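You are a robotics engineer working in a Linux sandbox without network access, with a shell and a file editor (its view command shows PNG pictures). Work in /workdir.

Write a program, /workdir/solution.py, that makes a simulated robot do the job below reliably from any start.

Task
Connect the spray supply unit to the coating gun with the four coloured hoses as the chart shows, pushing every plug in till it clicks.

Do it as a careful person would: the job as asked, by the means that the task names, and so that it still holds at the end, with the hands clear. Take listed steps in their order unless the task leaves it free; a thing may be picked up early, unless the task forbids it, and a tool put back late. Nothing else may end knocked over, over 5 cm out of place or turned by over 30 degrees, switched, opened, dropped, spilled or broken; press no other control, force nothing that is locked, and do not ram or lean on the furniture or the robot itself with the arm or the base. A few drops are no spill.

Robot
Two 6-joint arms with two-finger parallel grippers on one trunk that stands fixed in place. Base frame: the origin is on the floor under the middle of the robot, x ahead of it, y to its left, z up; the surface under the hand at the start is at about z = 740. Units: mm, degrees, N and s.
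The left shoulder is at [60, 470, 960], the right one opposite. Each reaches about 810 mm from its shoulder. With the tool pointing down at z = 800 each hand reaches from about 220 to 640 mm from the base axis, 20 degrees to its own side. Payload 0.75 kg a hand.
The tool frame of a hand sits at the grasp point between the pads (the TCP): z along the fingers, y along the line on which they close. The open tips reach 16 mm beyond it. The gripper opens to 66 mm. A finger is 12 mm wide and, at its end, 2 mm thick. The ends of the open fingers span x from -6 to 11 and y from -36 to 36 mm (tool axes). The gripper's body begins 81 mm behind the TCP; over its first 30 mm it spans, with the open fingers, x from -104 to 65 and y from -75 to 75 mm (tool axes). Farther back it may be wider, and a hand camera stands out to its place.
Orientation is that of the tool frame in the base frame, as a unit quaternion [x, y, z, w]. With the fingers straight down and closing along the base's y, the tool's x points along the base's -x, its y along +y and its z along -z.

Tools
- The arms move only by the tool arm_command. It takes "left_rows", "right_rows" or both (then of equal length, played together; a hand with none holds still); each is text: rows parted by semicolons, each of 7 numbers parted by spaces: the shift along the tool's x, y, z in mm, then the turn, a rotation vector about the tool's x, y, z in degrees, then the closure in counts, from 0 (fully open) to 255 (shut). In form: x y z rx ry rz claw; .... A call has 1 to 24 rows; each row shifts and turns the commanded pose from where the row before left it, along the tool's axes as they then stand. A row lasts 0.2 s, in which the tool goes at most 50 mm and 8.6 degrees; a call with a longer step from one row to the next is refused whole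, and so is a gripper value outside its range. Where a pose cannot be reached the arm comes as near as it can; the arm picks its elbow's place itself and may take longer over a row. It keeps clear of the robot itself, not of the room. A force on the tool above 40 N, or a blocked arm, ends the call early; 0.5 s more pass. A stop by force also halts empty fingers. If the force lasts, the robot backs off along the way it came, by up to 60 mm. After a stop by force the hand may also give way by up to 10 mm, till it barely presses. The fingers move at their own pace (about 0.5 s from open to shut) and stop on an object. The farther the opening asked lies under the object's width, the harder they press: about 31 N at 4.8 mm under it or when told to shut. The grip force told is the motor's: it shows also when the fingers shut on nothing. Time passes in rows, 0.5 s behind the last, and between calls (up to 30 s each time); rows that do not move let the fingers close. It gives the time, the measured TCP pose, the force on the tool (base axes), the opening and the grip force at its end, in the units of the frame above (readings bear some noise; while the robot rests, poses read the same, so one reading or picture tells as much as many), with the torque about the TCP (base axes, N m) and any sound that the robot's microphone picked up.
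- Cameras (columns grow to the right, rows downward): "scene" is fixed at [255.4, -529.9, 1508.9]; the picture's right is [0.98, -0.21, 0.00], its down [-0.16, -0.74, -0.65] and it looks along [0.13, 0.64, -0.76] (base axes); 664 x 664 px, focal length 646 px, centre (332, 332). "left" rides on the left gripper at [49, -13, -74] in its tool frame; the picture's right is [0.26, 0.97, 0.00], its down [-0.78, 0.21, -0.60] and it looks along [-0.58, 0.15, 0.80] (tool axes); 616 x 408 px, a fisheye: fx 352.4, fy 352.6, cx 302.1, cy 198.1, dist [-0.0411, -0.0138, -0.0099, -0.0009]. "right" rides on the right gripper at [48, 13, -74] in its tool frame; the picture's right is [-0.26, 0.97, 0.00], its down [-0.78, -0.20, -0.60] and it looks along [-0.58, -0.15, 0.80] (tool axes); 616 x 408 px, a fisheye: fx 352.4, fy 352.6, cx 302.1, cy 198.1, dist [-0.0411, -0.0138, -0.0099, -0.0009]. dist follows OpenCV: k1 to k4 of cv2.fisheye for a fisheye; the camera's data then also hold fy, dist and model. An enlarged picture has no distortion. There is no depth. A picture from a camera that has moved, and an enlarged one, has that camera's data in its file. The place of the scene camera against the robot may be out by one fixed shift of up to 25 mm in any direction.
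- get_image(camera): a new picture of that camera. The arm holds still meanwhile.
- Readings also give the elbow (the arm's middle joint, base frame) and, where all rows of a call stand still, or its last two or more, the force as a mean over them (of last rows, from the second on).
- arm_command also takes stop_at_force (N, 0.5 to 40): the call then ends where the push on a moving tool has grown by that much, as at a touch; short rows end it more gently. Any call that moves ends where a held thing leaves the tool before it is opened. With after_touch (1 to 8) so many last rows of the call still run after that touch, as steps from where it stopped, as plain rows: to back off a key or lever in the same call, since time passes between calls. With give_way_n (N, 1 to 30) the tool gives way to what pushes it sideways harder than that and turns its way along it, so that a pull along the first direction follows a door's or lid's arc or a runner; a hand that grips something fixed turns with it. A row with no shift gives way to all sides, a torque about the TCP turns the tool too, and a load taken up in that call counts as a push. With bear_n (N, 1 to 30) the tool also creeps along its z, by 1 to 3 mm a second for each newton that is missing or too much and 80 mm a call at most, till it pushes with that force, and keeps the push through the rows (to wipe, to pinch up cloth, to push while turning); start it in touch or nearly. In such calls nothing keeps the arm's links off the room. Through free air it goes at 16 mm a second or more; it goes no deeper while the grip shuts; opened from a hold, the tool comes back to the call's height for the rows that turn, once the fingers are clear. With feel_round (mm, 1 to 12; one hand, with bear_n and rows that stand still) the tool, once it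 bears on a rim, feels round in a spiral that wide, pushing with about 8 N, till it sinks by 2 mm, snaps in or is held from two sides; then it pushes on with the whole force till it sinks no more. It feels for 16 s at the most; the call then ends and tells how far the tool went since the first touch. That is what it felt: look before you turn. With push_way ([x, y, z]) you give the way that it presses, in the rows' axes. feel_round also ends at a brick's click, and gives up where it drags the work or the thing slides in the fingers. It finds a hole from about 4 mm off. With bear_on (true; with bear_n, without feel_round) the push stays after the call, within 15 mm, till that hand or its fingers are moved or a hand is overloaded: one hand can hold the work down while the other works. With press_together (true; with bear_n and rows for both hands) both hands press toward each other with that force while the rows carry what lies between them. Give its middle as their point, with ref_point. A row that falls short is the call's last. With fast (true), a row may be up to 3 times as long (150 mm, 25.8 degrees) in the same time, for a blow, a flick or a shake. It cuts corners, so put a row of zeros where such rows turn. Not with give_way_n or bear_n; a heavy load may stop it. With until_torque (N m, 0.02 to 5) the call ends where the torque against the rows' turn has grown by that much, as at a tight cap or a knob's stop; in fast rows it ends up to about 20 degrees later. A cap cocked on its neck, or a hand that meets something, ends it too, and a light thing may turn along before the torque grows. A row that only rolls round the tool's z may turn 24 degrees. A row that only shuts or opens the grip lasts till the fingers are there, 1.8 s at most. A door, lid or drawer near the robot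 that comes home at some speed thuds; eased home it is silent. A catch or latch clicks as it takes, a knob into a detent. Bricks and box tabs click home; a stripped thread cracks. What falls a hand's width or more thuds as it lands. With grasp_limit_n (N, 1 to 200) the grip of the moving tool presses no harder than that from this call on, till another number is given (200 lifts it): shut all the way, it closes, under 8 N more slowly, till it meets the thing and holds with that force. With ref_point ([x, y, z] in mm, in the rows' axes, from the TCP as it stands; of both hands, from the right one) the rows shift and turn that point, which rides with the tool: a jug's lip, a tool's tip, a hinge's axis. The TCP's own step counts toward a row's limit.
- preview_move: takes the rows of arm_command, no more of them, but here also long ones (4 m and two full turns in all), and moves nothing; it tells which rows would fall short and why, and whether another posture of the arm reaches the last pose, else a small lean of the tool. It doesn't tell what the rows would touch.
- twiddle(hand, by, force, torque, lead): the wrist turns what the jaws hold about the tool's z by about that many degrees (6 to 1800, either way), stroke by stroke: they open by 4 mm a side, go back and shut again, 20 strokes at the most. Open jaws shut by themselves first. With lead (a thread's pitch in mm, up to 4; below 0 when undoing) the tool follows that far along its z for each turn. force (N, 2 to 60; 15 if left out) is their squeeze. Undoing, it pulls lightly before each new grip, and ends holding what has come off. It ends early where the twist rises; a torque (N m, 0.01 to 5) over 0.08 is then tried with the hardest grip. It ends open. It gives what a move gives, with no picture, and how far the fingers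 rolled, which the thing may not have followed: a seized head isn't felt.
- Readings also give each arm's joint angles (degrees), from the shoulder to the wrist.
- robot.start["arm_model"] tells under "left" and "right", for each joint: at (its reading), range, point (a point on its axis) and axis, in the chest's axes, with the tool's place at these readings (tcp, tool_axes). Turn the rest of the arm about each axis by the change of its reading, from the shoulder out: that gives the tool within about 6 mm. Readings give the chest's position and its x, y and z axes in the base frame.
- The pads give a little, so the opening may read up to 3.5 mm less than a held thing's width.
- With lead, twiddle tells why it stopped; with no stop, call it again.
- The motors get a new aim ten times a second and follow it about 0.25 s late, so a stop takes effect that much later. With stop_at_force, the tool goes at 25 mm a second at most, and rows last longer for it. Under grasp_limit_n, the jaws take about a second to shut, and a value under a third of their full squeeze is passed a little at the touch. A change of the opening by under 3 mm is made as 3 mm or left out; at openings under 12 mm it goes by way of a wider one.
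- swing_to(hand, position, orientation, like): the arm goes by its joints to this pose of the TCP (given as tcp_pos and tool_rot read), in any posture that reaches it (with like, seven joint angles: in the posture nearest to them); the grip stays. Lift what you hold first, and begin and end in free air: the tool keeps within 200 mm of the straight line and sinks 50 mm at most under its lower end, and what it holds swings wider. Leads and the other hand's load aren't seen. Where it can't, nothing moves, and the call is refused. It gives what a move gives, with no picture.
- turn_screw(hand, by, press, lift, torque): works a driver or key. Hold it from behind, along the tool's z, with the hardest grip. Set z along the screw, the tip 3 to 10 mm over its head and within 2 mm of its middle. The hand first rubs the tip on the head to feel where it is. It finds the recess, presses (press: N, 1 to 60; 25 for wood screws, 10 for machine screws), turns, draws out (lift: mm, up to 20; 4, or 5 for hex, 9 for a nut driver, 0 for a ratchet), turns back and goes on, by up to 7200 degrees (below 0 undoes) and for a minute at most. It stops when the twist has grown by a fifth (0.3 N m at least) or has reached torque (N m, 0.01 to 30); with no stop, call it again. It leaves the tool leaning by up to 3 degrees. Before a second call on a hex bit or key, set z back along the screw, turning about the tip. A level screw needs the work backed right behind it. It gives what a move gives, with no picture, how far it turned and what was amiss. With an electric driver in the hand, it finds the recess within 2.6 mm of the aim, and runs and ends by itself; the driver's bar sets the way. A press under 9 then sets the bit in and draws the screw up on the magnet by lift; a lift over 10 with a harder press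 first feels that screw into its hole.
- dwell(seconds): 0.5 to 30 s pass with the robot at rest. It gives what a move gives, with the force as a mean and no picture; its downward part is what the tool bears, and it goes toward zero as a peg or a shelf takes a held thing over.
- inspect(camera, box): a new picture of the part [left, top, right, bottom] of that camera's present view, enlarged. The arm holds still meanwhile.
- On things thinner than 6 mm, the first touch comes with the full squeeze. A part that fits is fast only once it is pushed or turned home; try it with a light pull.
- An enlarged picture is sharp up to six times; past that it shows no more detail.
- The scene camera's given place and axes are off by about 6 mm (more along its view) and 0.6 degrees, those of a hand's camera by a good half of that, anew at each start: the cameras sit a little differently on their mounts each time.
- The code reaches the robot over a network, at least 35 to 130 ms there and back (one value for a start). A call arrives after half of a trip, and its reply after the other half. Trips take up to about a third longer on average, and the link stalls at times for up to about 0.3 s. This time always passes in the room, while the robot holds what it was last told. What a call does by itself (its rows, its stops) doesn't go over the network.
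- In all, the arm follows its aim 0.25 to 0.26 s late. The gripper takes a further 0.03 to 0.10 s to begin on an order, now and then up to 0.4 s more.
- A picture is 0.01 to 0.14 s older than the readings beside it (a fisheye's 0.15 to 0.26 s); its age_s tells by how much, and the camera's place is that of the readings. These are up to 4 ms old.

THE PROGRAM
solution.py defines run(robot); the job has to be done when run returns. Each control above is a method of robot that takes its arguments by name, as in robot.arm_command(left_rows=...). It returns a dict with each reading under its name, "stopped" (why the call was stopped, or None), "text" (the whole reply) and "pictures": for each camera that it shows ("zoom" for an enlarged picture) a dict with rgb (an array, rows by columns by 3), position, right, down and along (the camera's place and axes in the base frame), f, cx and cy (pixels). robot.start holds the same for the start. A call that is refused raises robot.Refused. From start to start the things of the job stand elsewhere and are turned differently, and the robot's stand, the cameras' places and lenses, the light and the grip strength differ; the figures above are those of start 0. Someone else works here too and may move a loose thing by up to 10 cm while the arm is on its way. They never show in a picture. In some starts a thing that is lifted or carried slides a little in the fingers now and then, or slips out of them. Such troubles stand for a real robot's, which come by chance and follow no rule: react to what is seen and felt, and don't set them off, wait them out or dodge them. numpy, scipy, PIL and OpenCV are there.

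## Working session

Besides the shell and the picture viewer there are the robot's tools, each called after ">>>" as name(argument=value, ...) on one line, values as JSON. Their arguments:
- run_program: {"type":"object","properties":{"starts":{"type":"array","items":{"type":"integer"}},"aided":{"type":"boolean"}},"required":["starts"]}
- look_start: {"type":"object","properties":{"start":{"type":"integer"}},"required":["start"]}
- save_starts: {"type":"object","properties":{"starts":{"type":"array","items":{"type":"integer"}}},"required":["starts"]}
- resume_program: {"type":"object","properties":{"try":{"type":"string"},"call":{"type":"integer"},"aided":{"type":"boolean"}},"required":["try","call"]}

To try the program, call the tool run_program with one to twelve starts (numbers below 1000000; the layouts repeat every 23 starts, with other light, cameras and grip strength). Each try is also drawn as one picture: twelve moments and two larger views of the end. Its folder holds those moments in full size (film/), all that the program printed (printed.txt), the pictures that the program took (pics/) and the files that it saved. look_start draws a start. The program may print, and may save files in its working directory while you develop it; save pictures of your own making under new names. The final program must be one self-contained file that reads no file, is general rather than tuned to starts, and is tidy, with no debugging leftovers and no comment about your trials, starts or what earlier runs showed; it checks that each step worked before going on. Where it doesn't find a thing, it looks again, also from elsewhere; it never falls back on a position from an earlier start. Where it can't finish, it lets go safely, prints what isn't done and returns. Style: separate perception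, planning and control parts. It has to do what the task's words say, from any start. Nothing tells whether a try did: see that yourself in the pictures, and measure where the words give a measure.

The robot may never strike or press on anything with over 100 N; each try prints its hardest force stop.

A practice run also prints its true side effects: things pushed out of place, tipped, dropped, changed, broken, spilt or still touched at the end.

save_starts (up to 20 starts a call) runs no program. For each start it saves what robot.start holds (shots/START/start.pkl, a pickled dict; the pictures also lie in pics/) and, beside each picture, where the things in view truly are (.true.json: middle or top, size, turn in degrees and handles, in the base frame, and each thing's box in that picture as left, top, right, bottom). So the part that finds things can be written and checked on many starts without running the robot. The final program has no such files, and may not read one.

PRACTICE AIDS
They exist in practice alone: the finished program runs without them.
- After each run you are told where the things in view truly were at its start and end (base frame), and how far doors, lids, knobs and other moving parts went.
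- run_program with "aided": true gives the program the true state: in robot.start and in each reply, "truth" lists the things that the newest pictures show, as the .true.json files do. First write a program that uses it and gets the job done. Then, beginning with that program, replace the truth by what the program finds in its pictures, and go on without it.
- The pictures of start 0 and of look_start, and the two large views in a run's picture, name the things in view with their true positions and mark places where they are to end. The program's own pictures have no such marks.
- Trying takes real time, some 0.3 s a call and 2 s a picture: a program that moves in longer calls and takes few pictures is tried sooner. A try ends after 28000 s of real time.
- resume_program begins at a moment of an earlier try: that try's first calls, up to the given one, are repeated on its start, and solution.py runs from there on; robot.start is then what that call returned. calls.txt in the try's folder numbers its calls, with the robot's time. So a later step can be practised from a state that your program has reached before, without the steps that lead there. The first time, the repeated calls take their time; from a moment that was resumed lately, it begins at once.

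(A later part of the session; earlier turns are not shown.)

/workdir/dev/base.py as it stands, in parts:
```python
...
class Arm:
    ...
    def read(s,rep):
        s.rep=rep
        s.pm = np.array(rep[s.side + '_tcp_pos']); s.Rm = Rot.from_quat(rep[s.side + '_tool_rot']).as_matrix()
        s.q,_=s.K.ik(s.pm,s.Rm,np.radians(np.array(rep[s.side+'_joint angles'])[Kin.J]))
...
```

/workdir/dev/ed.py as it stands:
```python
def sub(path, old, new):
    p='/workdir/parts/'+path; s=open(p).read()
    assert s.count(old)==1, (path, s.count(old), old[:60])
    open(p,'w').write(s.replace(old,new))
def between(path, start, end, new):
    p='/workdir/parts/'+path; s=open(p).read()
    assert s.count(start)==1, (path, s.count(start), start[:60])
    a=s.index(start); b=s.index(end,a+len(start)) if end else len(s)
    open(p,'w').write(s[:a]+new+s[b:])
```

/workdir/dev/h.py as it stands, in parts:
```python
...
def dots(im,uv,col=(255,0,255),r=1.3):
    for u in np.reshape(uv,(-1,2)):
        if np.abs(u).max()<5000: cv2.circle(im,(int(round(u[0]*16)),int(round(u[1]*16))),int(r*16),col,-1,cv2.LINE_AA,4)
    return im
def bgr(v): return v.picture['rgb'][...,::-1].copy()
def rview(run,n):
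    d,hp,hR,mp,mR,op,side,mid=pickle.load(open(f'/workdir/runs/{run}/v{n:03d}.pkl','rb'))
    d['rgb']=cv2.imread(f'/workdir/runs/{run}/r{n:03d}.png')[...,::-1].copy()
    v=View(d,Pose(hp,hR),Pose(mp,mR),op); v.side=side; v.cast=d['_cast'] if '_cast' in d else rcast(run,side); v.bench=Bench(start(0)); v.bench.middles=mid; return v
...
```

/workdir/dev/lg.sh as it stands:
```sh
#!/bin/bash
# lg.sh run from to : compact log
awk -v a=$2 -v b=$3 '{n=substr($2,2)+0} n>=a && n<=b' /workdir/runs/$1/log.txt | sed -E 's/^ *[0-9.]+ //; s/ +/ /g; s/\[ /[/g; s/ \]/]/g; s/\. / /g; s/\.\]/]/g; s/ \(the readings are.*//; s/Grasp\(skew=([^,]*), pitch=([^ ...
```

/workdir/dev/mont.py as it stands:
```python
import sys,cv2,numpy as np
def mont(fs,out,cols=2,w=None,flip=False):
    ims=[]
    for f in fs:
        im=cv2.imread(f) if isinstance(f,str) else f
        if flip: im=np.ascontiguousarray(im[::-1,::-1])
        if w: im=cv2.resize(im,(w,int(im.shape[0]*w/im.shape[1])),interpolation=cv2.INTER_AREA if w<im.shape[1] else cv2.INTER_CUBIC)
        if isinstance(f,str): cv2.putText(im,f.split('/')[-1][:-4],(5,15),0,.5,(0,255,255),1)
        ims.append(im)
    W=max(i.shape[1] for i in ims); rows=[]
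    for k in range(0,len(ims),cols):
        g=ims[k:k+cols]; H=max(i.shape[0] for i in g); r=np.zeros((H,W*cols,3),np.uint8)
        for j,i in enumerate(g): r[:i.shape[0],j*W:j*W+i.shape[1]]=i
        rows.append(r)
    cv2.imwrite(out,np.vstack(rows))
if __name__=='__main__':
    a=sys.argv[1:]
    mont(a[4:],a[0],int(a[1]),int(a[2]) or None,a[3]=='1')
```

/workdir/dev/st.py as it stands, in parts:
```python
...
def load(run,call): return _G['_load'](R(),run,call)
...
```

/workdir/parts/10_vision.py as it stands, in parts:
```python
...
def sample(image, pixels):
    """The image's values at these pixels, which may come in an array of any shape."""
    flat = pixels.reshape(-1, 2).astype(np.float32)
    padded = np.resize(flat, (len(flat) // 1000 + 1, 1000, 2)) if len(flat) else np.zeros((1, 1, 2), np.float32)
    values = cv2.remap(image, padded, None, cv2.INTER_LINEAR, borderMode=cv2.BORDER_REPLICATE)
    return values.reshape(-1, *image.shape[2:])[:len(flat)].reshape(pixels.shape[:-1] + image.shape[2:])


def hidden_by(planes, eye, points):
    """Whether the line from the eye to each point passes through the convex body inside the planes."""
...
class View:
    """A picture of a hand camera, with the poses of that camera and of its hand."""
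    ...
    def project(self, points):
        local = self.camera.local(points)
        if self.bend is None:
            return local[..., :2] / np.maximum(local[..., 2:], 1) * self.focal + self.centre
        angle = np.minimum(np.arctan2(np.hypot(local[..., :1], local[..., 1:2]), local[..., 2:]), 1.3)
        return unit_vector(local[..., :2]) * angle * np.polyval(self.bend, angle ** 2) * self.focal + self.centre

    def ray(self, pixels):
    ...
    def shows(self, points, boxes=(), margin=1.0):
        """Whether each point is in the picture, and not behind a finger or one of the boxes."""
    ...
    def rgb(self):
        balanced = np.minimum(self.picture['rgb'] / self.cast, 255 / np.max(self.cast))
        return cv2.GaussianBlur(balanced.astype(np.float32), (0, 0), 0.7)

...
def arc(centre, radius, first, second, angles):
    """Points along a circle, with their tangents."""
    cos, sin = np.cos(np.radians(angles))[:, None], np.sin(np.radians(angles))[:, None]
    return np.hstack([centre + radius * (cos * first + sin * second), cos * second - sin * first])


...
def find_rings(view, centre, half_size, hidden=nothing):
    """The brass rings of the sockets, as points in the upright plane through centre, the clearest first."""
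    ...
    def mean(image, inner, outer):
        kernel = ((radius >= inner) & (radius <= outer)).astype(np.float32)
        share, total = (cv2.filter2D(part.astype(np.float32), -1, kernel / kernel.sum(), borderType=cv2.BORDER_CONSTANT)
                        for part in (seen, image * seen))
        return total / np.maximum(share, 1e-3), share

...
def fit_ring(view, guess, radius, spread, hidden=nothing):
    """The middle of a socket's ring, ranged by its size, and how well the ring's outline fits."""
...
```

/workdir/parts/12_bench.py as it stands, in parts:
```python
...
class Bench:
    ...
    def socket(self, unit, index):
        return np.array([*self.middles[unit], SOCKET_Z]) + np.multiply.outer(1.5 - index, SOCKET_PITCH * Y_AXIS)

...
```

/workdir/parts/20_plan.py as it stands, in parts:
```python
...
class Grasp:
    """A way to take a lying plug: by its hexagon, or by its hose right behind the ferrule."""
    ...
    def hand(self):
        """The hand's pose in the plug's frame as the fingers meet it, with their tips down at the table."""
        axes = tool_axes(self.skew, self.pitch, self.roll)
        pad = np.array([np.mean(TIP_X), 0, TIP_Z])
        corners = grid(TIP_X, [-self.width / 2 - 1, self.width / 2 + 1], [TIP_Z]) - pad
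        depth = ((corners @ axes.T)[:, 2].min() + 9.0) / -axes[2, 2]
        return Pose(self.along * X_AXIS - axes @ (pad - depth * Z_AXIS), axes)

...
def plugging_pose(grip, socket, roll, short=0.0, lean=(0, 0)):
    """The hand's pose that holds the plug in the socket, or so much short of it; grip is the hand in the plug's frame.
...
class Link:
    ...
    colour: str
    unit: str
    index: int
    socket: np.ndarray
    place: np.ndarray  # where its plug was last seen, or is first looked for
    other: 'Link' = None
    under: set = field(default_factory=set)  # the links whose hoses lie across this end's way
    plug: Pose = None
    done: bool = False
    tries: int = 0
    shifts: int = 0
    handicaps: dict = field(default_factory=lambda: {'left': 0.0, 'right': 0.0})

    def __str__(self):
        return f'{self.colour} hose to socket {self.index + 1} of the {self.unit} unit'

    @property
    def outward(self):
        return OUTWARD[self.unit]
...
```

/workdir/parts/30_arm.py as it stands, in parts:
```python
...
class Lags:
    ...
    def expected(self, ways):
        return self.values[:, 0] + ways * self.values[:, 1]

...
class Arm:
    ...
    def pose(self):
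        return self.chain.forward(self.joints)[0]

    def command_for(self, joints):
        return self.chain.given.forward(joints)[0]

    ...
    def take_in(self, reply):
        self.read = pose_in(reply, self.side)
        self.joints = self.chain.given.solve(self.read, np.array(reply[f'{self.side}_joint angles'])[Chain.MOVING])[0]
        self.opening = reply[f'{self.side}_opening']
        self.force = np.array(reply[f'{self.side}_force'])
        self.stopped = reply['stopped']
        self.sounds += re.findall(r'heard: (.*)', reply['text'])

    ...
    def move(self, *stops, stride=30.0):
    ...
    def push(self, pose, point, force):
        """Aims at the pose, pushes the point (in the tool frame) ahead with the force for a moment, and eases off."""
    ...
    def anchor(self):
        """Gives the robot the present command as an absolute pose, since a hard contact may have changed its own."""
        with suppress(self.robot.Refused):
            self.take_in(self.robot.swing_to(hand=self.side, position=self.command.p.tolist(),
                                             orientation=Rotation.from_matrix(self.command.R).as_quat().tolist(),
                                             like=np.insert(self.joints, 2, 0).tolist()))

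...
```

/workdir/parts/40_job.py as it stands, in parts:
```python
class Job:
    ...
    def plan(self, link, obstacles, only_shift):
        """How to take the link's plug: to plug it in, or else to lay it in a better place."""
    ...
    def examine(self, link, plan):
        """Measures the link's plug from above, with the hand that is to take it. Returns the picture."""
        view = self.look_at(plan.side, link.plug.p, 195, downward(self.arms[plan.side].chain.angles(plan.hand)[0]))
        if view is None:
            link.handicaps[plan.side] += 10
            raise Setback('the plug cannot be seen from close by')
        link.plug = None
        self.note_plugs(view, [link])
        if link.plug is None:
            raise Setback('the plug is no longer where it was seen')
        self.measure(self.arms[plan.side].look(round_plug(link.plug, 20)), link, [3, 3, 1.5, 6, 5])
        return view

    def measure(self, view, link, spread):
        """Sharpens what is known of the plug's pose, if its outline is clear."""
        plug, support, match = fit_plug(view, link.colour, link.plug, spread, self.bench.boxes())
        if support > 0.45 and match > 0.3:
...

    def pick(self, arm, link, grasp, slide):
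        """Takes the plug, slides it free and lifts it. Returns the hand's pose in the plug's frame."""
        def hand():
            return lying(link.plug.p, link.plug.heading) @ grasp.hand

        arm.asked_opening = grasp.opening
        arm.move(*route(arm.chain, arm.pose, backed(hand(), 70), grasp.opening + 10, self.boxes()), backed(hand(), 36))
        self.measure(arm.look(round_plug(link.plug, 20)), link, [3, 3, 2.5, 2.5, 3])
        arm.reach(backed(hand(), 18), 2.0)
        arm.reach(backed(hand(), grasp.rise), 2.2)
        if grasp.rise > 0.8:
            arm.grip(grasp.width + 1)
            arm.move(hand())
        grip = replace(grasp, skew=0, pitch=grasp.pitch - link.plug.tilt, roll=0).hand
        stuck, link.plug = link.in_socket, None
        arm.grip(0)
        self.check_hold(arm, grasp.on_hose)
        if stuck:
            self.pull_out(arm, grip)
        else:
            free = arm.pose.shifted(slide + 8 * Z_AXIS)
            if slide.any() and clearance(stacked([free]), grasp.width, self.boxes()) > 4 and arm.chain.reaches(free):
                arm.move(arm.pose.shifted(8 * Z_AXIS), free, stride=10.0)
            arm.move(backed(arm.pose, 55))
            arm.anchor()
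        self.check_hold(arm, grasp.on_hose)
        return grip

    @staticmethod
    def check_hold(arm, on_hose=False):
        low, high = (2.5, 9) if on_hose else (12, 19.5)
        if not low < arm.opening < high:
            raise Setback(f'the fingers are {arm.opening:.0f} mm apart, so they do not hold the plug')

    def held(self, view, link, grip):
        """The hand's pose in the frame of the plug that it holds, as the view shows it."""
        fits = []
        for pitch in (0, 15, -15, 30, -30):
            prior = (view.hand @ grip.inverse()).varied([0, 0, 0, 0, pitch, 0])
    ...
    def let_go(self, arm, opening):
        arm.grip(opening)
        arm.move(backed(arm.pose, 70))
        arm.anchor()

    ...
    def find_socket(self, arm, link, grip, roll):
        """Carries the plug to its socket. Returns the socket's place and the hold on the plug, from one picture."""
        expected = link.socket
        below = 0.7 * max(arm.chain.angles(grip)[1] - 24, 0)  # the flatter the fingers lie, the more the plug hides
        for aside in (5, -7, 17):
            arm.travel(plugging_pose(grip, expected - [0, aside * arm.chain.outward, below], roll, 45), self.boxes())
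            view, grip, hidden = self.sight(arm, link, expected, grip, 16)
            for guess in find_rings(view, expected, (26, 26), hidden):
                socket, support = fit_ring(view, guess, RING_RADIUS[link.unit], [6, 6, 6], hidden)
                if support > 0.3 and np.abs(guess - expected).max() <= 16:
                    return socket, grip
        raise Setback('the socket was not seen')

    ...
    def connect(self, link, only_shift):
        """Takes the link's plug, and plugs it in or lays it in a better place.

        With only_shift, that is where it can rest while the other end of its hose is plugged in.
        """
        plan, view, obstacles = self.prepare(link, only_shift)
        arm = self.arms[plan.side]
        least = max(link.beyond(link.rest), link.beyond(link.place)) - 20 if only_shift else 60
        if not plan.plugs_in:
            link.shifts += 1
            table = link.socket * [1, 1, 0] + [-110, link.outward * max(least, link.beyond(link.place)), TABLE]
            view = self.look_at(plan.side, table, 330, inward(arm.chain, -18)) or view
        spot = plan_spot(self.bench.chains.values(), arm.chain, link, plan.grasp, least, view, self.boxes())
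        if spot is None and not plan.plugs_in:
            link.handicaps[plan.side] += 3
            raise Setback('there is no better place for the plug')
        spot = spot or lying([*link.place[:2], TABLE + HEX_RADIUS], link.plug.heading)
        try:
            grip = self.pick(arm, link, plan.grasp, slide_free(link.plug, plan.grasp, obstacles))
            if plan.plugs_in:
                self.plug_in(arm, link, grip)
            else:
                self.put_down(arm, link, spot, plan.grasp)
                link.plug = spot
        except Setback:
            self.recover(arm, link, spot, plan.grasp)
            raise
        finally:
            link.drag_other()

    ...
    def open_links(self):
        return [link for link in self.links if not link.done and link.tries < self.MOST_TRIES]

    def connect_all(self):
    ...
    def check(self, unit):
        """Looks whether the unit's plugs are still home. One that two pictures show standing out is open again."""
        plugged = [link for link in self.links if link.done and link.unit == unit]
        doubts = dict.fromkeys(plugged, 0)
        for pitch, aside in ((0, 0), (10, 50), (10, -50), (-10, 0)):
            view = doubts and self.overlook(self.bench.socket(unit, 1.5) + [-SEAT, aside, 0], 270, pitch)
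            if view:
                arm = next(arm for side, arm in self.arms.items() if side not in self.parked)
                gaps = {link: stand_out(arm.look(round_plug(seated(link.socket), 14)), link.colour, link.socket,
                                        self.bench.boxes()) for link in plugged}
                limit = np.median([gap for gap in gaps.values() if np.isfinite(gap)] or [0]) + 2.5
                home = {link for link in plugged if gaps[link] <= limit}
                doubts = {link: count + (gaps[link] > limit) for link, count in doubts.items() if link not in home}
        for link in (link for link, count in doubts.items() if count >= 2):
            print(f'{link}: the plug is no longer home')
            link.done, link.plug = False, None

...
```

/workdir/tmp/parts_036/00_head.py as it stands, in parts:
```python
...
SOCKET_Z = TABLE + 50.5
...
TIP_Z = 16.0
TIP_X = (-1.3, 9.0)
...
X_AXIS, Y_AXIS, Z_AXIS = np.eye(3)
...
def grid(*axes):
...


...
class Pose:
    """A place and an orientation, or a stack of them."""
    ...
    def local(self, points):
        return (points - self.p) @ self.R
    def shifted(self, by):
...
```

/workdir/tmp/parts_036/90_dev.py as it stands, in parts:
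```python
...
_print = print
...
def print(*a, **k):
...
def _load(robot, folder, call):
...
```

View /workdir/tmp/m.jpg

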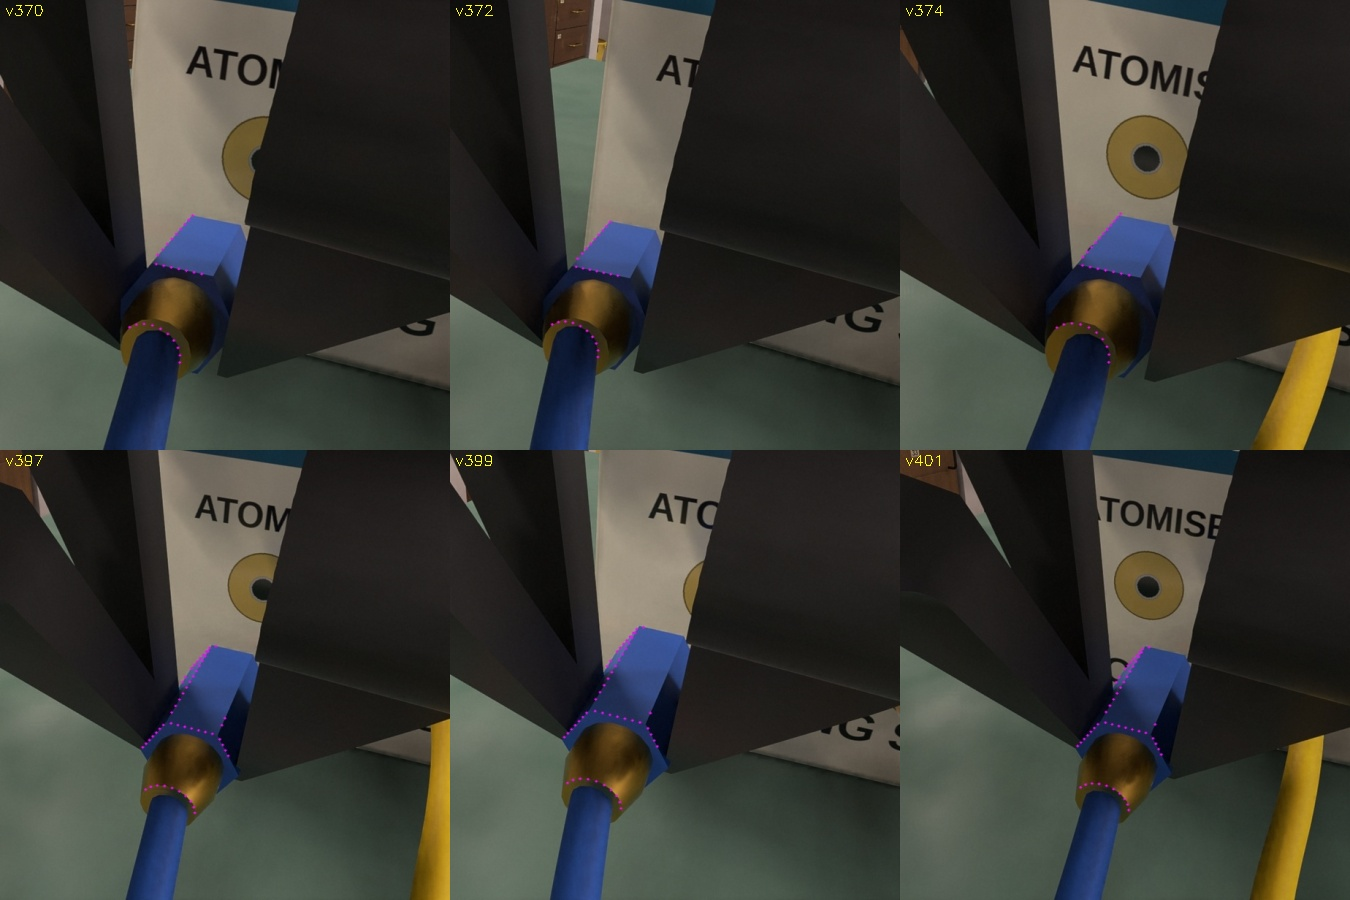

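```bash
cd /workdir/dev && cat h.py | head -40; grep -h "mount" ../runs/038_start10*/log.txt | awk '{$1="";$2="";print}' | uniq | head -60 | tr '\n' ';'
```

```text
"""dev helpers: load the parts as one namespace"""
import sys,glob,pickle,json,time
sys.path.insert(0,'/workdir/dev')
for _f in sorted(glob.glob('/workdir/parts/[0-8]*.py')): exec(compile(open(_f).read(),_f,'exec'),globals())
from mont import mont
np.set_printoptions(suppress=True,precision=2,linewidth=220)
def rpose(rep,side): return Pose(np.array(rep[side+'_tcp_pos'],float),Rotation.from_quat(rep[side+'_tool_rot']).as_matrix())
def campose(d): return Pose(np.array(d['position'],float),Rotation.from_matrix(np.array([d['right'],d['down'],d['along']]).T).as_matrix())
def start(s): return pickle.load(open(f'/workdir/shots/{s}/start.pkl','rb'))
def sview(st,side):
    h=rpose(st,side); d=st['pictures'][side]; return View(d,h,h.inverse()@campose(d),st[side+'_opening'])
def dots(im,uv,col=(255,0,255),r=1.3):
    for u in np.reshape(uv,(-1,2)):
        if np.abs(u).max()<5000: cv2.circle(im,(int(round(u[0]*16)),int(round(u[1]*16))),int(r*16),col,-1,cv2.LINE_AA,4)
    return im
def bgr(v): return v.picture['rgb'][...,::-1].copy()
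def rview(run,n):
    d,hp,hR,mp,mR,op,side,mid=pickle.load(open(f'/workdir/runs/{run}/v{n:03d}.pkl','rb'))
    d['rgb']=cv2.imread(f'/workdir/runs/{run}/r{n:03d}.png')[...,::-1].copy()
    v=View(d,Pose(hp,hR),Pose(mp,mR),op); v.side=side; v.cast=d['_cast'] if '_cast' in d else rcast(run,side); v.bench=Bench(start(0)); v.bench.middles=mid; return v
import functools
@functools.cache
def rcast(run,side): return colour_cast(sview(pickle.load(open(f'/workdir/runs/{run}/start.pkl','rb')),side))
  mount [ 44.6 -17.9 -71.9];  mount [ 44.6 -17.9 -72. ];  mount [ 50.8 15.8 -76.6];  mount [ 48.8 -9.7 -75.7];  mount [ 48.9 -9.8 -75.8];  mount [ 48.8 12.8 -76.2];  mount [ 48.9 12.9 -76.3];  mount [ 48.3 -12.6 -68.6];  mount [ 48.4 -12.6 -68.6];  mount [ 49.4 9.8 -75.8];  mount [ 49.5 9.8 -76.1];  mount [ 50.5 -16.2 -73.1];  mount [ 50.6 -16.3 -73.2];  mount [ 47.9 12.5 -73.1];  mount [ 49.5 -14.4 -73.6];  mount [ 48.5 13.4 -73.6];  mount [ 48.7 13.6 -74. ];  mount [ 44.1 -11.3 -70. ];  mount [ 44.1 -11.2 -70. ];  mount [ 53.7 18.6 -82.2];  mount [ 49.2 13.7 -72.8];  mount [ 49.2 13.7 -72.9];  mount [ 46.9 -10.8 -75.4];  mount [ 52.5 13.9 -75.3];  mount [ 52.6 14.1 -75.6];  mount [ 48.5 -13.9 -79.4];  mount [ 47.8 -13. -77.5];  mount [ 51.7 15.1 -77.7];  mount [ 50.1 13.5 -74.7];  mount [ 48.1 -13.4 -73.6];  mount [ 48.1 -13.4 -73.7];  mount [ 52. 14.4 -77. ];  mount [ 47.9 -10.6 -72.7];  mount [ 48. -10.7 -72.8];  mount [ 51.8 13.3 -73.8];  mount [ 51.7 13.3 -73.7];  mount [ 47.1 -12.6 -78.9];  mount [ 47.2 -12.7 -78.9];  mount [ 49.4 14.1 -76.5];  mount [ 49.9 -10.9 -74.5];  mount [ 49.8 -10.9 -74.5];  mount [ 48.1 11.5 -77.2];  mount [ 48. 11.4 -77.1];
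```

```bash
cd /workdir/dev && cat > hid.py <<'E'
from h import *
def show(run,n):
    v=rview(run,n); im=bgr(v)
    px=grid(np.arange(0,v.size[0],6),np.arange(0,v.size[1],6))
    pts=v.eye+300*v.ray(px)
    dots(im,px[~v.shows(pts)],(0,255,255),1.0)
    print(n,v.size,v.mount.p,v.opening)
    return im[::-1,::-1]
if __name__=='__main__':
    fs=[]
    for a in sys.argv[1:]:
        run,n=a.split(':'); f=f'/workdir/tmp/h{len(fs)}.jpg'; cv2.imwrite(f,show(run,int(n))); fs.append(f)
    import subprocess; subprocess.run(['python','mont.py','/workdir/tmp/m.jpg','3','450','0',*fs])
E
grep -m1 -B3 PUSH ../runs/038_start1013/log.txt | cut -c1-60; grep -m1 -B3 PUSH ../runs/038_start1015/log.txt | cut -c1-60;  python hid.py 038_start1012:401 038_start1012:397 038_start1012:374
```

```text
138.2 #81   fit_ring v81 [502.3 166.2 791.9] guess [506.4 16
140.1 #82   l move [459.8 166.1 801.8] [-0.5 24.1  0.2] err 
140.1 #83   fit_plug v83 yellow [462.4 168.  786.7] head 0.3
140.1 #83   PUSH socket [503.2 166.6 792.3] sup 0.81 vs benc
102.0 #64   fit_ring v64 [498.9 265.3 791.9] guess [502.3 26
103.8 #65   l move [456.7 265.4 801.3] [-1.2 24.1  0.2] err 
103.8 #66   fit_plug v66 yellow [460.  265.3 789.4] head 0.3
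103.8 #66   PUSH socket [499.1 265.1 792.3] sup 0.80 vs benc
401 [616 616] [ 44.64 -17.91 -72.02] 13.9
397 [616 616] [ 44.64 -17.91 -72.02] 13.9
374 [616 616] [ 44.64 -17.91 -72.02] 13.9
```

View /workdir/tmp/m.jpg

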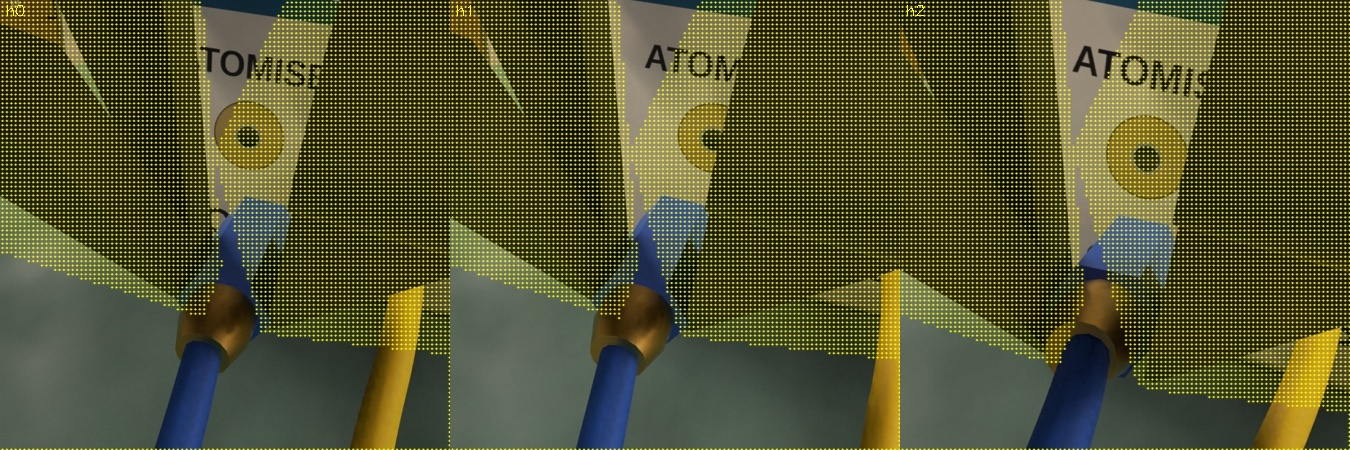

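```bash
cd /workdir/dev && cat > fing.py <<'E'
from h import *
import os
out=[]
for d in sorted(glob.glob('/workdir/runs/03[468]_*')):
    run=os.path.basename(d); txt=open(d+'/log.txt').read()
    ns=[]
    for seg in re.split(r'(?=CONNECT)',txt)[1:]:
        if 'supply' in seg[:60] and ('blue' in seg[:20] or 'yellow' in seg[:20]):
            m=re.findall(r'l move.*\n.*fit_plug v(\d+).*head -?\d\.\d',seg)
            ns+= [int(x) for x in m[:1]]
    for n in ns[:2]:
        v=rview(run,n)
        if v.side!='left' or not 13<v.opening<17: continue
        own=View(v.picture,Pose(np.zeros(3)),v.mount,v.opening)
        g=cv2.GaussianBlur(v.picture['rgb'].astype(np.float32).max(-1),(0,0),1)
        row=[]
        for h in (6,12,16,20,24,28,32,36,40):
            ys=np.arange(-3,12,0.1)
            pts=np.c_[np.full_like(ys,9+0.34*h),-(v.opening/2+ys),np.full_like(ys,16-h)]
            px=own.project(pts); val=sample(g,px)
            ok=((px>3)&(px<v.size-4)).all(-1)
            dr=(val[:-4]-val[4:])/(val[:-4]+10)*ok[4:]
            # last strong fall to dark
            k=np.flatnonzero((dr>0.3)&(val[4:]<70))
            row.append(ys[k[-1]+1] if len(k) else np.nan)
        out.append((v.mount.p[1],run,n,v.mount.p,np.array(row)))
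out.sort(key=lambda r:r[0])
for r in out[::3]: print(r[1][-9:],r[2],np.round(r[3],1),np.round(r[4],1))
print(np.nanmedian([r[4] for r in out],0), 'model', 0.105*np.array((6,12,16,20,24,28,32,36,40)))
E
python fing.py
```

```text
_start100 119 [ 48.  -18.2 -74.3] [1.6 2.2 2.7 nan nan 2.6 1.7 1.8 nan]
_start100 149 [ 48.  -18.2 -74.3] [nan 1.2 nan 1.7 1.9 nan nan nan 2.2]
_start117 119 [ 51.1 -17.2 -81.4] [0.2 0.8 1.3 1.7 2.1 2.7 3.1 3.1 3.5]
start1015 175 [ 50.6 -16.3 -73.2] [0.8 1.9 2.5 2.3 2.1 2.1 2.7 1.6 3.5]
_start103 111 [ 54.3 -15.4 -79.4] [0.4 0.9 1.3 1.6 2.1 2.5 2.9 3.4 3.8]
_start103 321 [ 54.3 -15.4 -79.4] [0.3 0.7 0.3 0.7 1.  1.2 1.5 3.2 3.7]
_start107 66 [ 49.7 -14.3 -73.4] [0.1 0.6 0.8 1.2 1.4 1.5 2.6 3.  3.4]
start1020 292 [ 48.1 -13.4 -73.7] [1.5 1.7 nan 1.1 1.2 1.5 0.9 0.7 0.5]
start1019 110 [ 47.8 -13.  -77.5] [1.3 1.8 2.  2.1 1.5 1.  0.9 1.7 2. ]
_start104 299 [ 50.3 -13.  -80.7] [ 1.3  1.6  nan  nan  0.2  0.2  0.   1.6 -0.3]
start1022 161 [ 47.2 -12.7 -78.9] [1.3 1.7 1.8 1.8 1.1 1.1 1.2 2.3 2.6]
start1014 291 [ 48.4 -12.6 -68.6] [0.6 0.9 1.  0.7 0.9 1.  2.3 2.6 2.9]
_start112 64 [ 50.5 -12.5 -76.9] [0.2 0.6 0.8 0.1 0.4 1.8 2.2 2.5 2.8]
_start105 278 [ 47.8 -12.5 -74.1] [ 0.4  0.7  1.   1.5  9.7 11.6 11.2 11.5 11.1]
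6_start90 58 [ 46.8 -11.7 -74.4] [0.1 0.3 nan nan nan 0.4 1.9 2.2 2.5]
_start106 299 [ 48.1 -11.3 -74.5] [ 0.1  nan -0.1  0.1  0.1  0.2  1.6  1.9  2.2]
start1023 105 [ 49.8 -10.9 -74.5] [-0.4 -0.3 -0.2  0.8 -0.2  1.4  1.7  2.   2.3]
start1018 301 [ 46.9 -10.8 -75.4] [nan nan 0.6 0.8 0.7 0.7 0.8 1.8 2.1]
_start114 106 [ 54.  -10.2 -77.8] [-0.2 -0.6  0.4  0.8  1.1  1.4  1.6  1.9  2.1]
start1013 216 [ 48.9  -9.8 -75.8] [0.2 0.3 nan 0.  0.1 0.  0.1 0.1 0. ]
4_start94 110 [ 45.6  -9.2 -64.2] [ 0.5  0.4 -0.1  0.8  1.1  1.4  1.6  1.8  2.1]
_start116 216 [ 44.4  -9.2 -73.8] [ 0.2  0.3  0.3  nan -0.2  0.1  0.1  0.1  0. ]
_start101 111 [ 47.8  -8.  -72.4] [-0.2  0.3  0.6  1.   1.   0.9  1.1  1.4  1.5]
_start108 379 [ 49.   -7.6 -72.8] [-0.3 -0.4 -0.4 -0.3 -0.3 -0.2  0.9  1.  -0.2]
[0.3  0.7  0.75 0.8  1.   1.15 1.6  2.   2.35] model [0.63 1.26 1.68 2.1  2.52 2.94 3.36 3.78 4.2 ]
```

```bash
cd /workdir/dev && cat > fing2.py <<'E'
from h import *
import h as H, os
cases=[]
for d in sorted(glob.glob('/workdir/runs/03[3468]_*')):
    run=os.path.basename(d); txt=open(d+'/log.txt').read()
    for seg in re.split(r'(?=CONNECT)',txt)[1:]:
        if 'supply' in seg[:60] and 'yellow' in seg[:20]:
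            m=re.findall(r'l move.*\n.*fit_plug v(\d+).*head -?\d\.\d',seg)
            if m:
                v=rview(run,int(m[0]))
                if 13<v.opening<17: cases.append((run,int(m[0]),v)); break
cases.sort(key=lambda c:c[2].mount.p[1]/c[2].mount.p[0])
data=[]
for run,n,v in cases:
    px=grid(np.arange(4,v.size[0]-4,5),np.arange(4,v.size[1]-4,5))
    loc=v.hand.local(v.eye+v.ray(px)*200)
    ray=v.ray(px); t=(v.bench.middles['supply'][0]-v.eye[0])/ray[:,0]; at=v.eye+ray*t[:,None]
    use=(at[:,2]>SOCKET_Z-4)&(at[:,2]<SOCKET_Z+13.5)
    g=sample(v.rgb.max(-1),px); 
    lo,hi=np.percentile(g[use],[20,97])
    data.append((v,loc[use],g[use]<(lo*hi)**.5))
def planes(opening,side,margin,xmax,slope,top=62):
    normals = np.array([[0, 0, 1], [0, -side, -slope], [0, side, 0.46], [-1, 0, 0.39], [1, 0, 0.34], [0, 0, -1],[1,0,0]])
    at_tip = np.array([0, -opening / 2, opening / 2 + 2, -TIP_X[0], TIP_X[1], TIP_Z + top,xmax])
    return normals, at_tip + normals[:, 2] * TIP_Z + margin
k=len(data); groups=[slice(0,3),slice(3,10),slice(10,k-8),slice(k-8,k)]
print(k,[np.round(d[0].mount.p,1) for d in data[:4]])
for margin in (0,1):
  for xmax,slope in [(99,.105),(30,.105),(27,.105),(24,.105),(20,.105),(16,.105),(99,.15),(24,.13)]:
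    r=[]
    for v,loc,dark in data:
        hid=hidden_by(planes(v.opening,1,margin,xmax,slope),v.mount.p,loc)|hidden_by(planes(v.opening,-1,margin,xmax,slope),v.mount.p,loc)
        r.append([(hid&~dark).sum()/(~dark).sum(),(~hid&dark).sum()/(~dark).sum()])
    r=np.array(r); print(margin,xmax,slope,' | '.join('%.2f %.2f'%tuple(r[g].mean(0)) for g in groups))
E
python fing2.py
```

```text
48 [array([ 44.6, -17.9, -72. ]), array([ 48. , -18.2, -74.3]), array([ 48. , -18.2, -74.3]), array([ 43.7, -15.1, -74.4])]
0 99 0.105 0.21 0.04 | 0.05 0.06 | 0.05 0.05 | 0.06 0.05
0 30 0.105 0.11 0.06 | 0.05 0.06 | 0.05 0.05 | 0.06 0.05
0 27 0.105 0.07 0.07 | 0.05 0.06 | 0.05 0.05 | 0.06 0.05
0 24 0.105 0.07 0.09 | 0.05 0.06 | 0.05 0.05 | 0.06 0.05
0 20 0.105 0.06 0.12 | 0.05 0.06 | 0.05 0.05 | 0.06 0.05
0 16 0.105 0.06 0.14 | 0.05 0.06 | 0.05 0.05 | 0.06 0.05
0 99 0.15 0.03 0.33 | 0.02 0.17 | 0.02 0.15 | 0.01 0.12
0 24 0.13 0.03 0.27 | 0.03 0.11 | 0.02 0.09 | 0.01 0.07
1 99 0.105 0.61 0.00 | 0.17 0.05 | 0.16 0.05 | 0.17 0.05
1 30 0.105 0.37 0.01 | 0.17 0.05 | 0.16 0.05 | 0.17 0.05
1 27 0.105 0.31 0.02 | 0.17 0.05 | 0.16 0.05 | 0.17 0.05
1 24 0.105 0.26 0.04 | 0.16 0.05 | 0.16 0.05 | 0.17 0.05
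1 20 0.105 0.22 0.06 | 0.16 0.05 | 0.16 0.05 | 0.17 0.05
1 16 0.105 0.18 0.06 | 0.16 0.05 | 0.16 0.05 | 0.17 0.05
1 99 0.15 0.06 0.22 | 0.05 0.08 | 0.04 0.06 | 0.06 0.05
1 24 0.13 0.09 0.16 | 0.08 0.06 | 0.09 0.05 | 0.11 0.05
```

```bash
cd /workdir/dev && python - <<'E'
from ed import *
between('10_vision.py','    normals = np.array([[0, 0, 1], [0, -side, -0.105]','    return normals, at_tip','''    normals = np.array([[0, 0, 1], [0, -side, -0.105], [0, side, 0.46], [-1, 0, 0.39], [1, 0, 0.34], [1, 0, 0],
                        [0, 0, -1]])
    at_tip = np.array([0, -opening / 2, opening / 2 + 2, -TIP_X[0], TIP_X[1], TIP_X[1] + 13, TIP_Z + 62])
''')
E
cat > t1.py <<'E'
from h import *
for n in (271,273,275,370,372,374,397,399,401):
    try: v=rview('038_start1012',n)
    except Exception as e: continue
    exp=v.bench.socket('supply',0 if n>300 else 2)
    r=find_rings(v,exp,(26,26))
    print(n,[ (np.round(fit_ring(v,g,10.3,[6,6,6])[0]-exp,1),round(fit_ring(v,g,10.3,[6,6,6])[1],2)) for g in r])
v=rview('038_start1012',401); sock=np.array([500,300,790.5]); ring=arc(sock,10.3,Y_AXIS,Z_AXIS,np.arange(0,360,10))[:,:3]
grip=Grasp(0,22,0,-3,28).hand
for m in ([44.6,-17.9,-72],[48,-18.2,-74],[50.6,-16.3,-73],[49,-13,-74],[44,-15,-74],[48,-8,-72]):
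  for op in (13.9,15.9):
    print(m,op,[int(100*View(v.picture|{'model':'fisheye','dist':[0,0,0,0],'f':150,'fy':150,'cx':308,'cy':308},plugging_pose(grip,sock-[0,a,0],0,45),Pose(np.array(m,float),v.mount.R),op).shows(ring).mean()) for a in range(-4,21,3)])
E
python t1.py
```

```text
271 []
370 []
372 []
374 [(array([-4.5, -1.7,  2.2]), np.float64(0.81))]
397 []
399 []
401 [(array([-3.9, -1.1,  2.7]), np.float64(0.77))]
[44.6, -17.9, -72] 13.9 [16, 30, 41, 50, 61, 69, 83, 83, 72]
[44.6, -17.9, -72] 15.9 [36, 44, 55, 63, 77, 100, 100, 100, 77]
[48, -18.2, -74] 13.9 [22, 33, 44, 52, 63, 75, 94, 80, 66]
[48, -18.2, -74] 15.9 [38, 47, 55, 66, 77, 100, 100, 94, 75]
[50.6, -16.3, -73] 13.9 [44, 50, 61, 72, 88, 100, 88, 72, 61]
[50.6, -16.3, -73] 15.9 [55, 61, 75, 94, 100, 100, 100, 80, 66]
[49, -13, -74] 13.9 [55, 66, 77, 100, 100, 100, 77, 66, 55]
[49, -13, -74] 15.9 [61, 72, 86, 100, 100, 100, 88, 72, 61]
[44, -15, -74] 13.9 [50, 61, 72, 88, 100, 100, 100, 75, 63]
[44, -15, -74] 15.9 [55, 66, 77, 100, 100, 100, 100, 83, 69]
[48, -8, -72] 13.9 [66, 77, 100, 100, 100, 77, 66, 55, 47]
[48, -8, -72] 15.9 [72, 88, 100, 100, 100, 88, 72, 61, 52]
```

```bash
cd /workdir && cat > dev/so.py <<'E'
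import sys,re,glob,pickle,numpy as np,collections
res=collections.defaultdict(list); allv=[]
for d in sys.argv[1:]:
    L=re.findall(r'#(\d+) +stand_out (\w+) (\S+)',open(d+'/log.txt').read())
    groups=[]
    for n,c,g in L:
        if not groups or int(n)!=groups[-1][-1][0]+1: groups.append([])
        groups[-1].append((int(n),c,float(g)))
    for gr in groups:
        fin=[g for _,_,g in gr if np.isfinite(g)]
        if len(fin)<3: continue
        med=np.median(fin)
        for n,c,g in gr:
            p=pickle.load(open(f'{d}/v{n:03d}.pkl','rb')); t=p[0]['_truth']
            if t is None: 
                if g-med>1.1: print('unaided',d[-9:],n,c,round(g-med,1))
                continue
            if isinstance(t,dict): t=t.get('things',t)
            pic=p[0]; al=np.array(pic['along']); pos=np.array(pic['position'])
            cc=[o for o in t if o['name']==c+' hose plug']
            if not cc: continue
            o=max(cc,key=lambda o:(np.array(o['centre'])-pos)@al/np.linalg.norm(np.array(o['centre'])-pos))
            x=o['centre'][0]; dx=x-(round((x-444)/50)*50+444)
            res[dx].append(g-med)
for k in sorted(res):
    a=np.array(res[k]); print(k,len(a),'nan',np.isnan(a).sum(),np.round(np.nanpercentile(a,[0,5,50,95,99,100]),1))
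E
python dev/so.py runs/033_* runs/034_* runs/036_* runs/038_*
```

```text
unaided start1014 340 yellow 1.6
unaided start1019 308 red 1.3
unaided start1022 334 yellow 2.6
unaided start1022 340 yellow 2.7
unaided start1022 346 yellow 2.5
unaided start1022 352 yellow 2.4
unaided start1023 311 blue 1.5
-4.0 4 nan 0 [3.6 3.6 3.9 4.1 4.1 4.1]
-2.0 6 nan 0 [0.6 0.7 1.4 1.9 2.  2. ]
-1.0 91 nan 1 [-3.6 -0.6  0.2  0.9  1.6  2.2]
0.0 204 nan 1 [-1.8 -0.6 -0.1  0.4  0.5  1. ]
2.0 3 nan 1 [nan nan nan nan nan nan]
numpy/lib/_function_base_impl.py:4671: RuntimeWarning: invalid value encountered in subtract
  diff_b_a = subtract(b, a)
```

```bash
cd /workdir/dev && python - <<'E'
from ed import *
J='40_job.py'
sub(J,'''        for aside in (5, -7, 17):
''','''        middle = abs(arm.mount.p[1]) - 6  # the camera looks between the fingers from one side
        for aside in (middle, middle + 9, middle - 10):
''')
sub(J,'''    def pick(self, arm, link, grasp, slide):
        """Takes the plug, slides it free and lifts it. Returns the hand's pose in the plug's frame."""
''','''    def take_hold(self, arm, link, grasp):
        """Shuts the fingers on the plug. Returns the hand's pose in the plug's frame."""
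''')
sub(J,'''        stuck, link.plug = link.in_socket, None
        arm.grip(0)
        self.check_hold(arm, grasp.on_hose)
''','''        link.plug = None
        arm.grip(0)
        self.check_hold(arm, grasp.on_hose)
        return grip

    def pick(self, arm, link, grasp, slide):
        """Takes the plug, slides it free and lifts it. Returns the hand's pose in the plug's frame."""
        stuck = link.in_socket
        grip = self.take_hold(arm, link, grasp)
''')
sub(J,'''    @staticmethod
    def pull_out(arm, grip):
''','''    def press_again(self, arm, link, grasp):
        """Pushes in a plug that stands out of its socket. The last check shows whether it has gone home."""
        link.pressed = True
        plug = self.take_hold(arm, link, grasp).local(np.zeros(3))
        home = arm.pose.shifted(3 * X_AXIS)
        for force in (14, 20):
            arm.push(home, plug, force)
        link.done, link.place = True, link.socket
        self.let_go(arm, grasp.opening)

    @staticmethod
    def pull_out(arm, grip):
''')
sub(J,'''        try:
            grip = self.pick(arm''','''        try:
            if link.in_socket and plan.plugs_in and not link.pressed:
                return self.press_again(arm, link, plan.grasp)
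            grip = self.pick(arm''')
sub('20_plan.py','''    done: bool = False
''','''    done: bool = False
    pressed: bool = False  # whether its plug has had a second push
''')
sub(J,'''or [0]) + 2.5
''','''or [0]) + 1.7
''')
E
cd .. && cat > parts/95_exp.py <<'E'


def experiment(robot):
    now = robot.start
    job, _ = _load(robot, '038_start1022', 324)
    for link in job.links: link.done, link.place, link.plug = True, link.socket, None
    for arm in job.arms.values():
        arm.take_in(now); arm.asked_opening = arm.opening; arm.command = arm.command_for(arm.joints + arm.lags.expected(0)); arm.anchor()
    def tell(what):
        t = robot.get_image(camera='scene').get('truth')
        if isinstance(t, dict): t = t.get('things', t)
        _print(what, [(o['name'][0], o['centre'], o['yaw'], o['tilt']) for o in t if 'plug' in o['name'] and o['centre'][1] > 200])
    tell('before')
    job.check('supply')
    if not job.open_links():
        link = next(l for l in job.links if l.colour == 'yellow' and l.unit == 'supply'); link.done = False
    job.connect_all(); tell('after'); job.check('supply')
E
dev/mk.sh; sed -n '326,333p' runs/038_start1022/calls.txt; ls runs/038_start1022/s3*
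```

```text
2029 solution.py
326 507.5 s arm_command
327 509.0 s arm_command
328 510.4 s arm_command
329 511.9 s arm_command
330 512.7 s swing_to
331 514.8 s arm_command
332 514.9 s get_image
333 515.0 s inspect
runs/038_start1022/s306.pkl
runs/038_start1022/s324.pkl
```

>>> resume_program(try="038_start1022", call=330, aided=true)

```text
start 1022: the program ran to its end; ended at 575 s after 51 calls; force stops 9, the hardest at 40 N; side effects: none; picture: runs/039_start1022/film.png
truly, at the start (base frame, mm): blue spray hose middle [413.0, 298.0, 745.0]; blue hose plug middle [355.0, 548.0, 747.0], turned 10.0 degrees; blue hose plug middle [484.0, 51.0, 747.0], turned -162.0 degrees; yellow spray hose middle [304.0, 84.0, 744.0]; yellow hose plug middle [288.0, 340.0, 747.0], turned 4.0 degrees; yellow hose plug middle [321.0, -172.0, 747.0], turned -175.0 degrees; red spray hose middle [404.0, 154.0, 744.0]; red hose plug middle [470.0, 402.0, 747.0], turned -15.0 degrees; red hose plug middle [377.0, -100.0, 747.0], turned -175.0 degrees; white spray hose middle [319.0, 267.0, 744.0]; white hose plug middle [289.0, 522.0, 747.0], turned 7.0 degrees; white hose plug middle [341.0, 11.0, 747.0], turned -178.0 degrees
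truly, at the end (base frame, mm): blue spray hose middle [388.0, 248.0, 769.0]; blue hose plug middle [493.0, 413.0, 790.0], turned -87.0 degrees; blue hose plug middle [494.0, 77.0, 790.0], turned -91.0 degrees; yellow spray hose middle [373.0, 238.0, 774.0]; yellow hose plug middle [494.0, 368.0, 790.0], turned 91.0 degrees; yellow hose plug middle [494.0, 169.0, 790.0], turned 90.0 degrees; red spray hose middle [383.0, 192.0, 766.0]; red hose plug middle [494.0, 322.0, 790.0], turned -90.0 degrees; red hose plug middle [493.0, 31.0, 789.0], turned -90.0 degrees; white spray hose middle [366.0, 212.0, 768.0]; white hose plug middle [494.0, 276.0, 790.0], turned -91.0 degrees; white hose plug middle [494.0, 123.0, 790.0], turned -89.0 degrees; basket frame middle [492.0, -520.0, 788.0], turned -90.0 degrees; basket top plate middle [402.0, -350.0, 752.0], turned -90.0 degrees; tube draining board middle [452.0, -725.0, 751.0], turned -90.0 degrees; hose chart middle [754.0, 191.0, 885.0], turned -93.0 degrees
before [('b', [493.0, 413.0, 790.0], -87.0, 90), ('y', [491.0, 368.0, 790.0], 91.0, 91), ('r', [494.0, 322.0, 790.0], -90.0, 90), ('w', [494.0, 276.0, 790.0], -91.0, 91)]
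yellow hose to socket 2 of the supply unit: the plug is no longer home
after [('b', [493.0, 413.0, 790.0], -87.0, 90), ('y', [494.0, 368.0, 790.0], 91.0, 90), ('r', [494.0, 322.0, 790.0], -90.0, 90), ('w', [494.0, 276.0, 790.0], -91.0, 91)]
real 158 s from 21:30:38, sim 570 s, 375 calls {'swing_to': array([3. , 2.3]), 'get_image': array([ 9., 21.]), 'arm_command': array([15. , 35.9]), 'inspect': array([22. , 57.1]), 'preview_move': array([2., 3.])}
```

```bash
cd /workdir && rm parts/95_exp.py; W=170 dev/lg.sh 039_start1022 335 375 | grep -v "fit_plug\|found\|spot" | cut -c1-170; W=200 dev/lg.sh 038_start1014 0 400 | grep -B14 PRINT | cut -c1-170
```

```text
#336 stand_out blue 2.5
#337 stand_out yellow 5.0
#338 stand_out red 2.0
#339 stand_out white nan
#340 l move [369.1 269.3 907.4] [0 10 0] err [-2.6 -0.8 -1.3] [-0.3 -0.1 -0.3] F [-10 9 -1.5] open 65.9
#342 stand_out blue nan
#343 stand_out yellow 4.0
#344 stand_out red 1.1
#345 stand_out white 1.4
#346 l move [417 319.3 945.1] [0 -10 0] err [0.9 0.1 -2.2] [0 0.1 0.1] F [-14.3 4.4 -1.9] open 65.9
#348 stand_out blue 2.2
#349 stand_out yellow 4.6
#350 stand_out red 1.9
#351 stand_out white 2.1
#351 PRINT yellow hose to socket 2 of the supply unit: the plug is no longer home
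#351 CONNECT yellow hose to socket 2 of the supply unit 3 
#352 l move [322.1 363.5 961.1] [0 -18 0] err [-1.8 -1.1 -2.1] [0.3 0.2 0] F [11.1 -4.8 -2.7] open 65.9
#354 plan left G(0,22,0,-3,28) cost 0.0 True 0
#355 l move [443.4 353.2 878.2] [0 -10 0] err [2 -2.1 -0.9] [0.2 -0.4 -0.2] F [-13.8 3.2 1.8] open 65.9
#358 plan left G(0,22,10,-7,22) cost 6.2 True 293
#359 l move [472.6 362.5 837.4] [0.8 22 10] err [-0.9 -3.2 1.5] [-0.3 -0.1 -0.1] F [-9.2 1.8 4.9] open 22.4
#361 l move [479.3 365.6 819.7] [0.8 22 10] err [-0.2 0.6 -0.8] [0.1 0.3 0.2] F [-10.7 3.6 4.5] open 22.4
#362 l move [485.9 368.6 803.6] [0.8 22 10] err [1.3 0.4 1.7] [-0.2 -0.4 0.1] F [-1.5 -0.8 5.8] open 22.4
#363 l grip 0 14.3
#364 l push 14 off [-0.2 -0.3 0] [-0 0.1 0.1] dq [1 0 -1 2 2 -1] F [1.2 -3.3 6.1] ['snap'] 
#365 [] stopped in row 3 (left hand): force at 40 N
#365 l push 20 off [0.5 -0.5 0.2] [0 0.4 0.8] dq [1 2 -6 8 9 -1] F [-1.7 -0.6 3.6] ['snap'] stopped in row 3 (left hand): force at 40 N
#366 l grip 22 21.9
#367 l move [465.9 356.7 869.6] [1.5 21.9 9.6] err [0.9 0.1 2.3] [-0.1 -0.4 -0.5] F [12.3 -4.9 -7] open 21.9
#368 anchor moved [-2 0.8 -0.3]
#370 l move [391.4 319.3 928.3] [0 -0 0] err [-3.7 1.2 -3.6] [0.6 0.9 0.3] F [0.8 0.1 -9.2] open 65.6
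#372 stand_out blue 1.9
#373 stand_out yellow 1.9
#374 stand_out red 1.9
#375 stand_out white 1.8
#169 ["out of reach, approached as far as the arm can: row 1 (row 1: the arm would meet the robot's body; short by 7.0 mm and 0.0 degrees)"] None
#171 l relax [260 357.3 775.7] [2.6 -0.1 -3.1]
#171 l move [261.4 364.8 760.6] [78.7 22 0] err [-1.5 -7.6 15.1] [-0.1 -0.3 0.3] F [2.6 -0.1 -3.1] open 27.8
#172 ["out of reach, approached as far as the arm can: row 1 (row 1: the arm would meet the robot's body; short by 6.0 mm and 0.0 degrees)"] None
#174 l relax [260.8 357.5 772.2] [0 1.9 -3.4]
#174 l move [261.4 364.8 760.6] [78.7 22 0] err [-0.6 -7.4 11.6] [-0.1 -0.5 0.3] F [0 1.9 -3.4] open 27.8
#175 ["out of reach, approached as far as the arm can: row 1 (row 1: the arm would meet the robot's body; short by 6.0 mm and 1.0 degrees)"] None
#177 l relax [261.2 357.4 770.2] [-1.5 3.3 -4.1]
#177 l move [261.4 364.8 760.6] [78.7 22 0] err [-0.2 -7.5 9.6] [-0.4 -0.5 0.3] F [-1.5 3.3 -4.1] open 27.8
#178 ["out of reach, approached as far as the arm can: row 1 (row 1: the arm would meet the robot's body; short by 4.0 mm and 0.0 degrees)"] None
#180 l relax [261.3 359.5 767.1] [-0.3 3.1 -5.2]
#180 l move [261.4 364.8 760.6] [78.7 22 0] err [-0.1 -5.4 6.5] [-0.3 -0.4 0.3] F [-0.3 3.1 -5.2] open 27.8
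#181 l grip 28 27.8
#182 l move [256 333.9 832.3] [79 21.8 -0.5] err [0.2 -1.2 2.4] [-0.1 0 -0.2] F [0.4 1.7 -11.4] open 27.8
#183 PRINT white hose to socket 4 of the supply unit: the left arm did not get to its place
```

```bash
cd /workdir/dev && python - <<'E'
from ed import *
between('40_job.py','''                limit = np.median([gap''','''        for link in (link for link, count''','''                usual = np.median([gap for gap in gaps.values() if np.isfinite(gap)] or [0])
                excess = {link: gaps[link] - usual - (2.7 if link.pressed else 1.5) for link in doubts}
                doubts = {link: count + (excess[link] > 0) for link, count in doubts.items()
                          if excess[link] > 0 or np.isnan(excess[link])}
''')
E
cd .. && dev/mk.sh && sed -n '/def check(self/,/def work/p' parts/40_job.py
```

```text
2013 solution.py
    def check(self, unit):
        """Looks whether the unit's plugs are still home. One that two pictures show standing out is open again."""
        plugged = [link for link in self.links if link.done and link.unit == unit]
        doubts = dict.fromkeys(plugged, 0)
        for pitch, aside in ((0, 0), (10, 50), (10, -50), (-10, 0)):
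            view = doubts and self.overlook(self.bench.socket(unit, 1.5) + [-SEAT, aside, 0], 270, pitch)
            if view:
                arm = next(arm for side, arm in self.arms.items() if side not in self.parked)
                gaps = {link: stand_out(arm.look(round_plug(seated(link.socket), 14)), link.colour, link.socket,
                                        self.bench.boxes()) for link in plugged}
                usual = np.median([gap for gap in gaps.values() if np.isfinite(gap)] or [0])
                excess = {link: gaps[link] - usual - (2.7 if link.pressed else 1.5) for link in doubts}
                doubts = {link: count + (excess[link] > 0) for link, count in doubts.items()
                          if excess[link] > 0 or np.isnan(excess[link])}
        for link in (link for link, count in doubts.items() if count >= 2):
            print(f'{link}: the plug is no longer home')
            link.done, link.plug = False, None

    def work(self):
```

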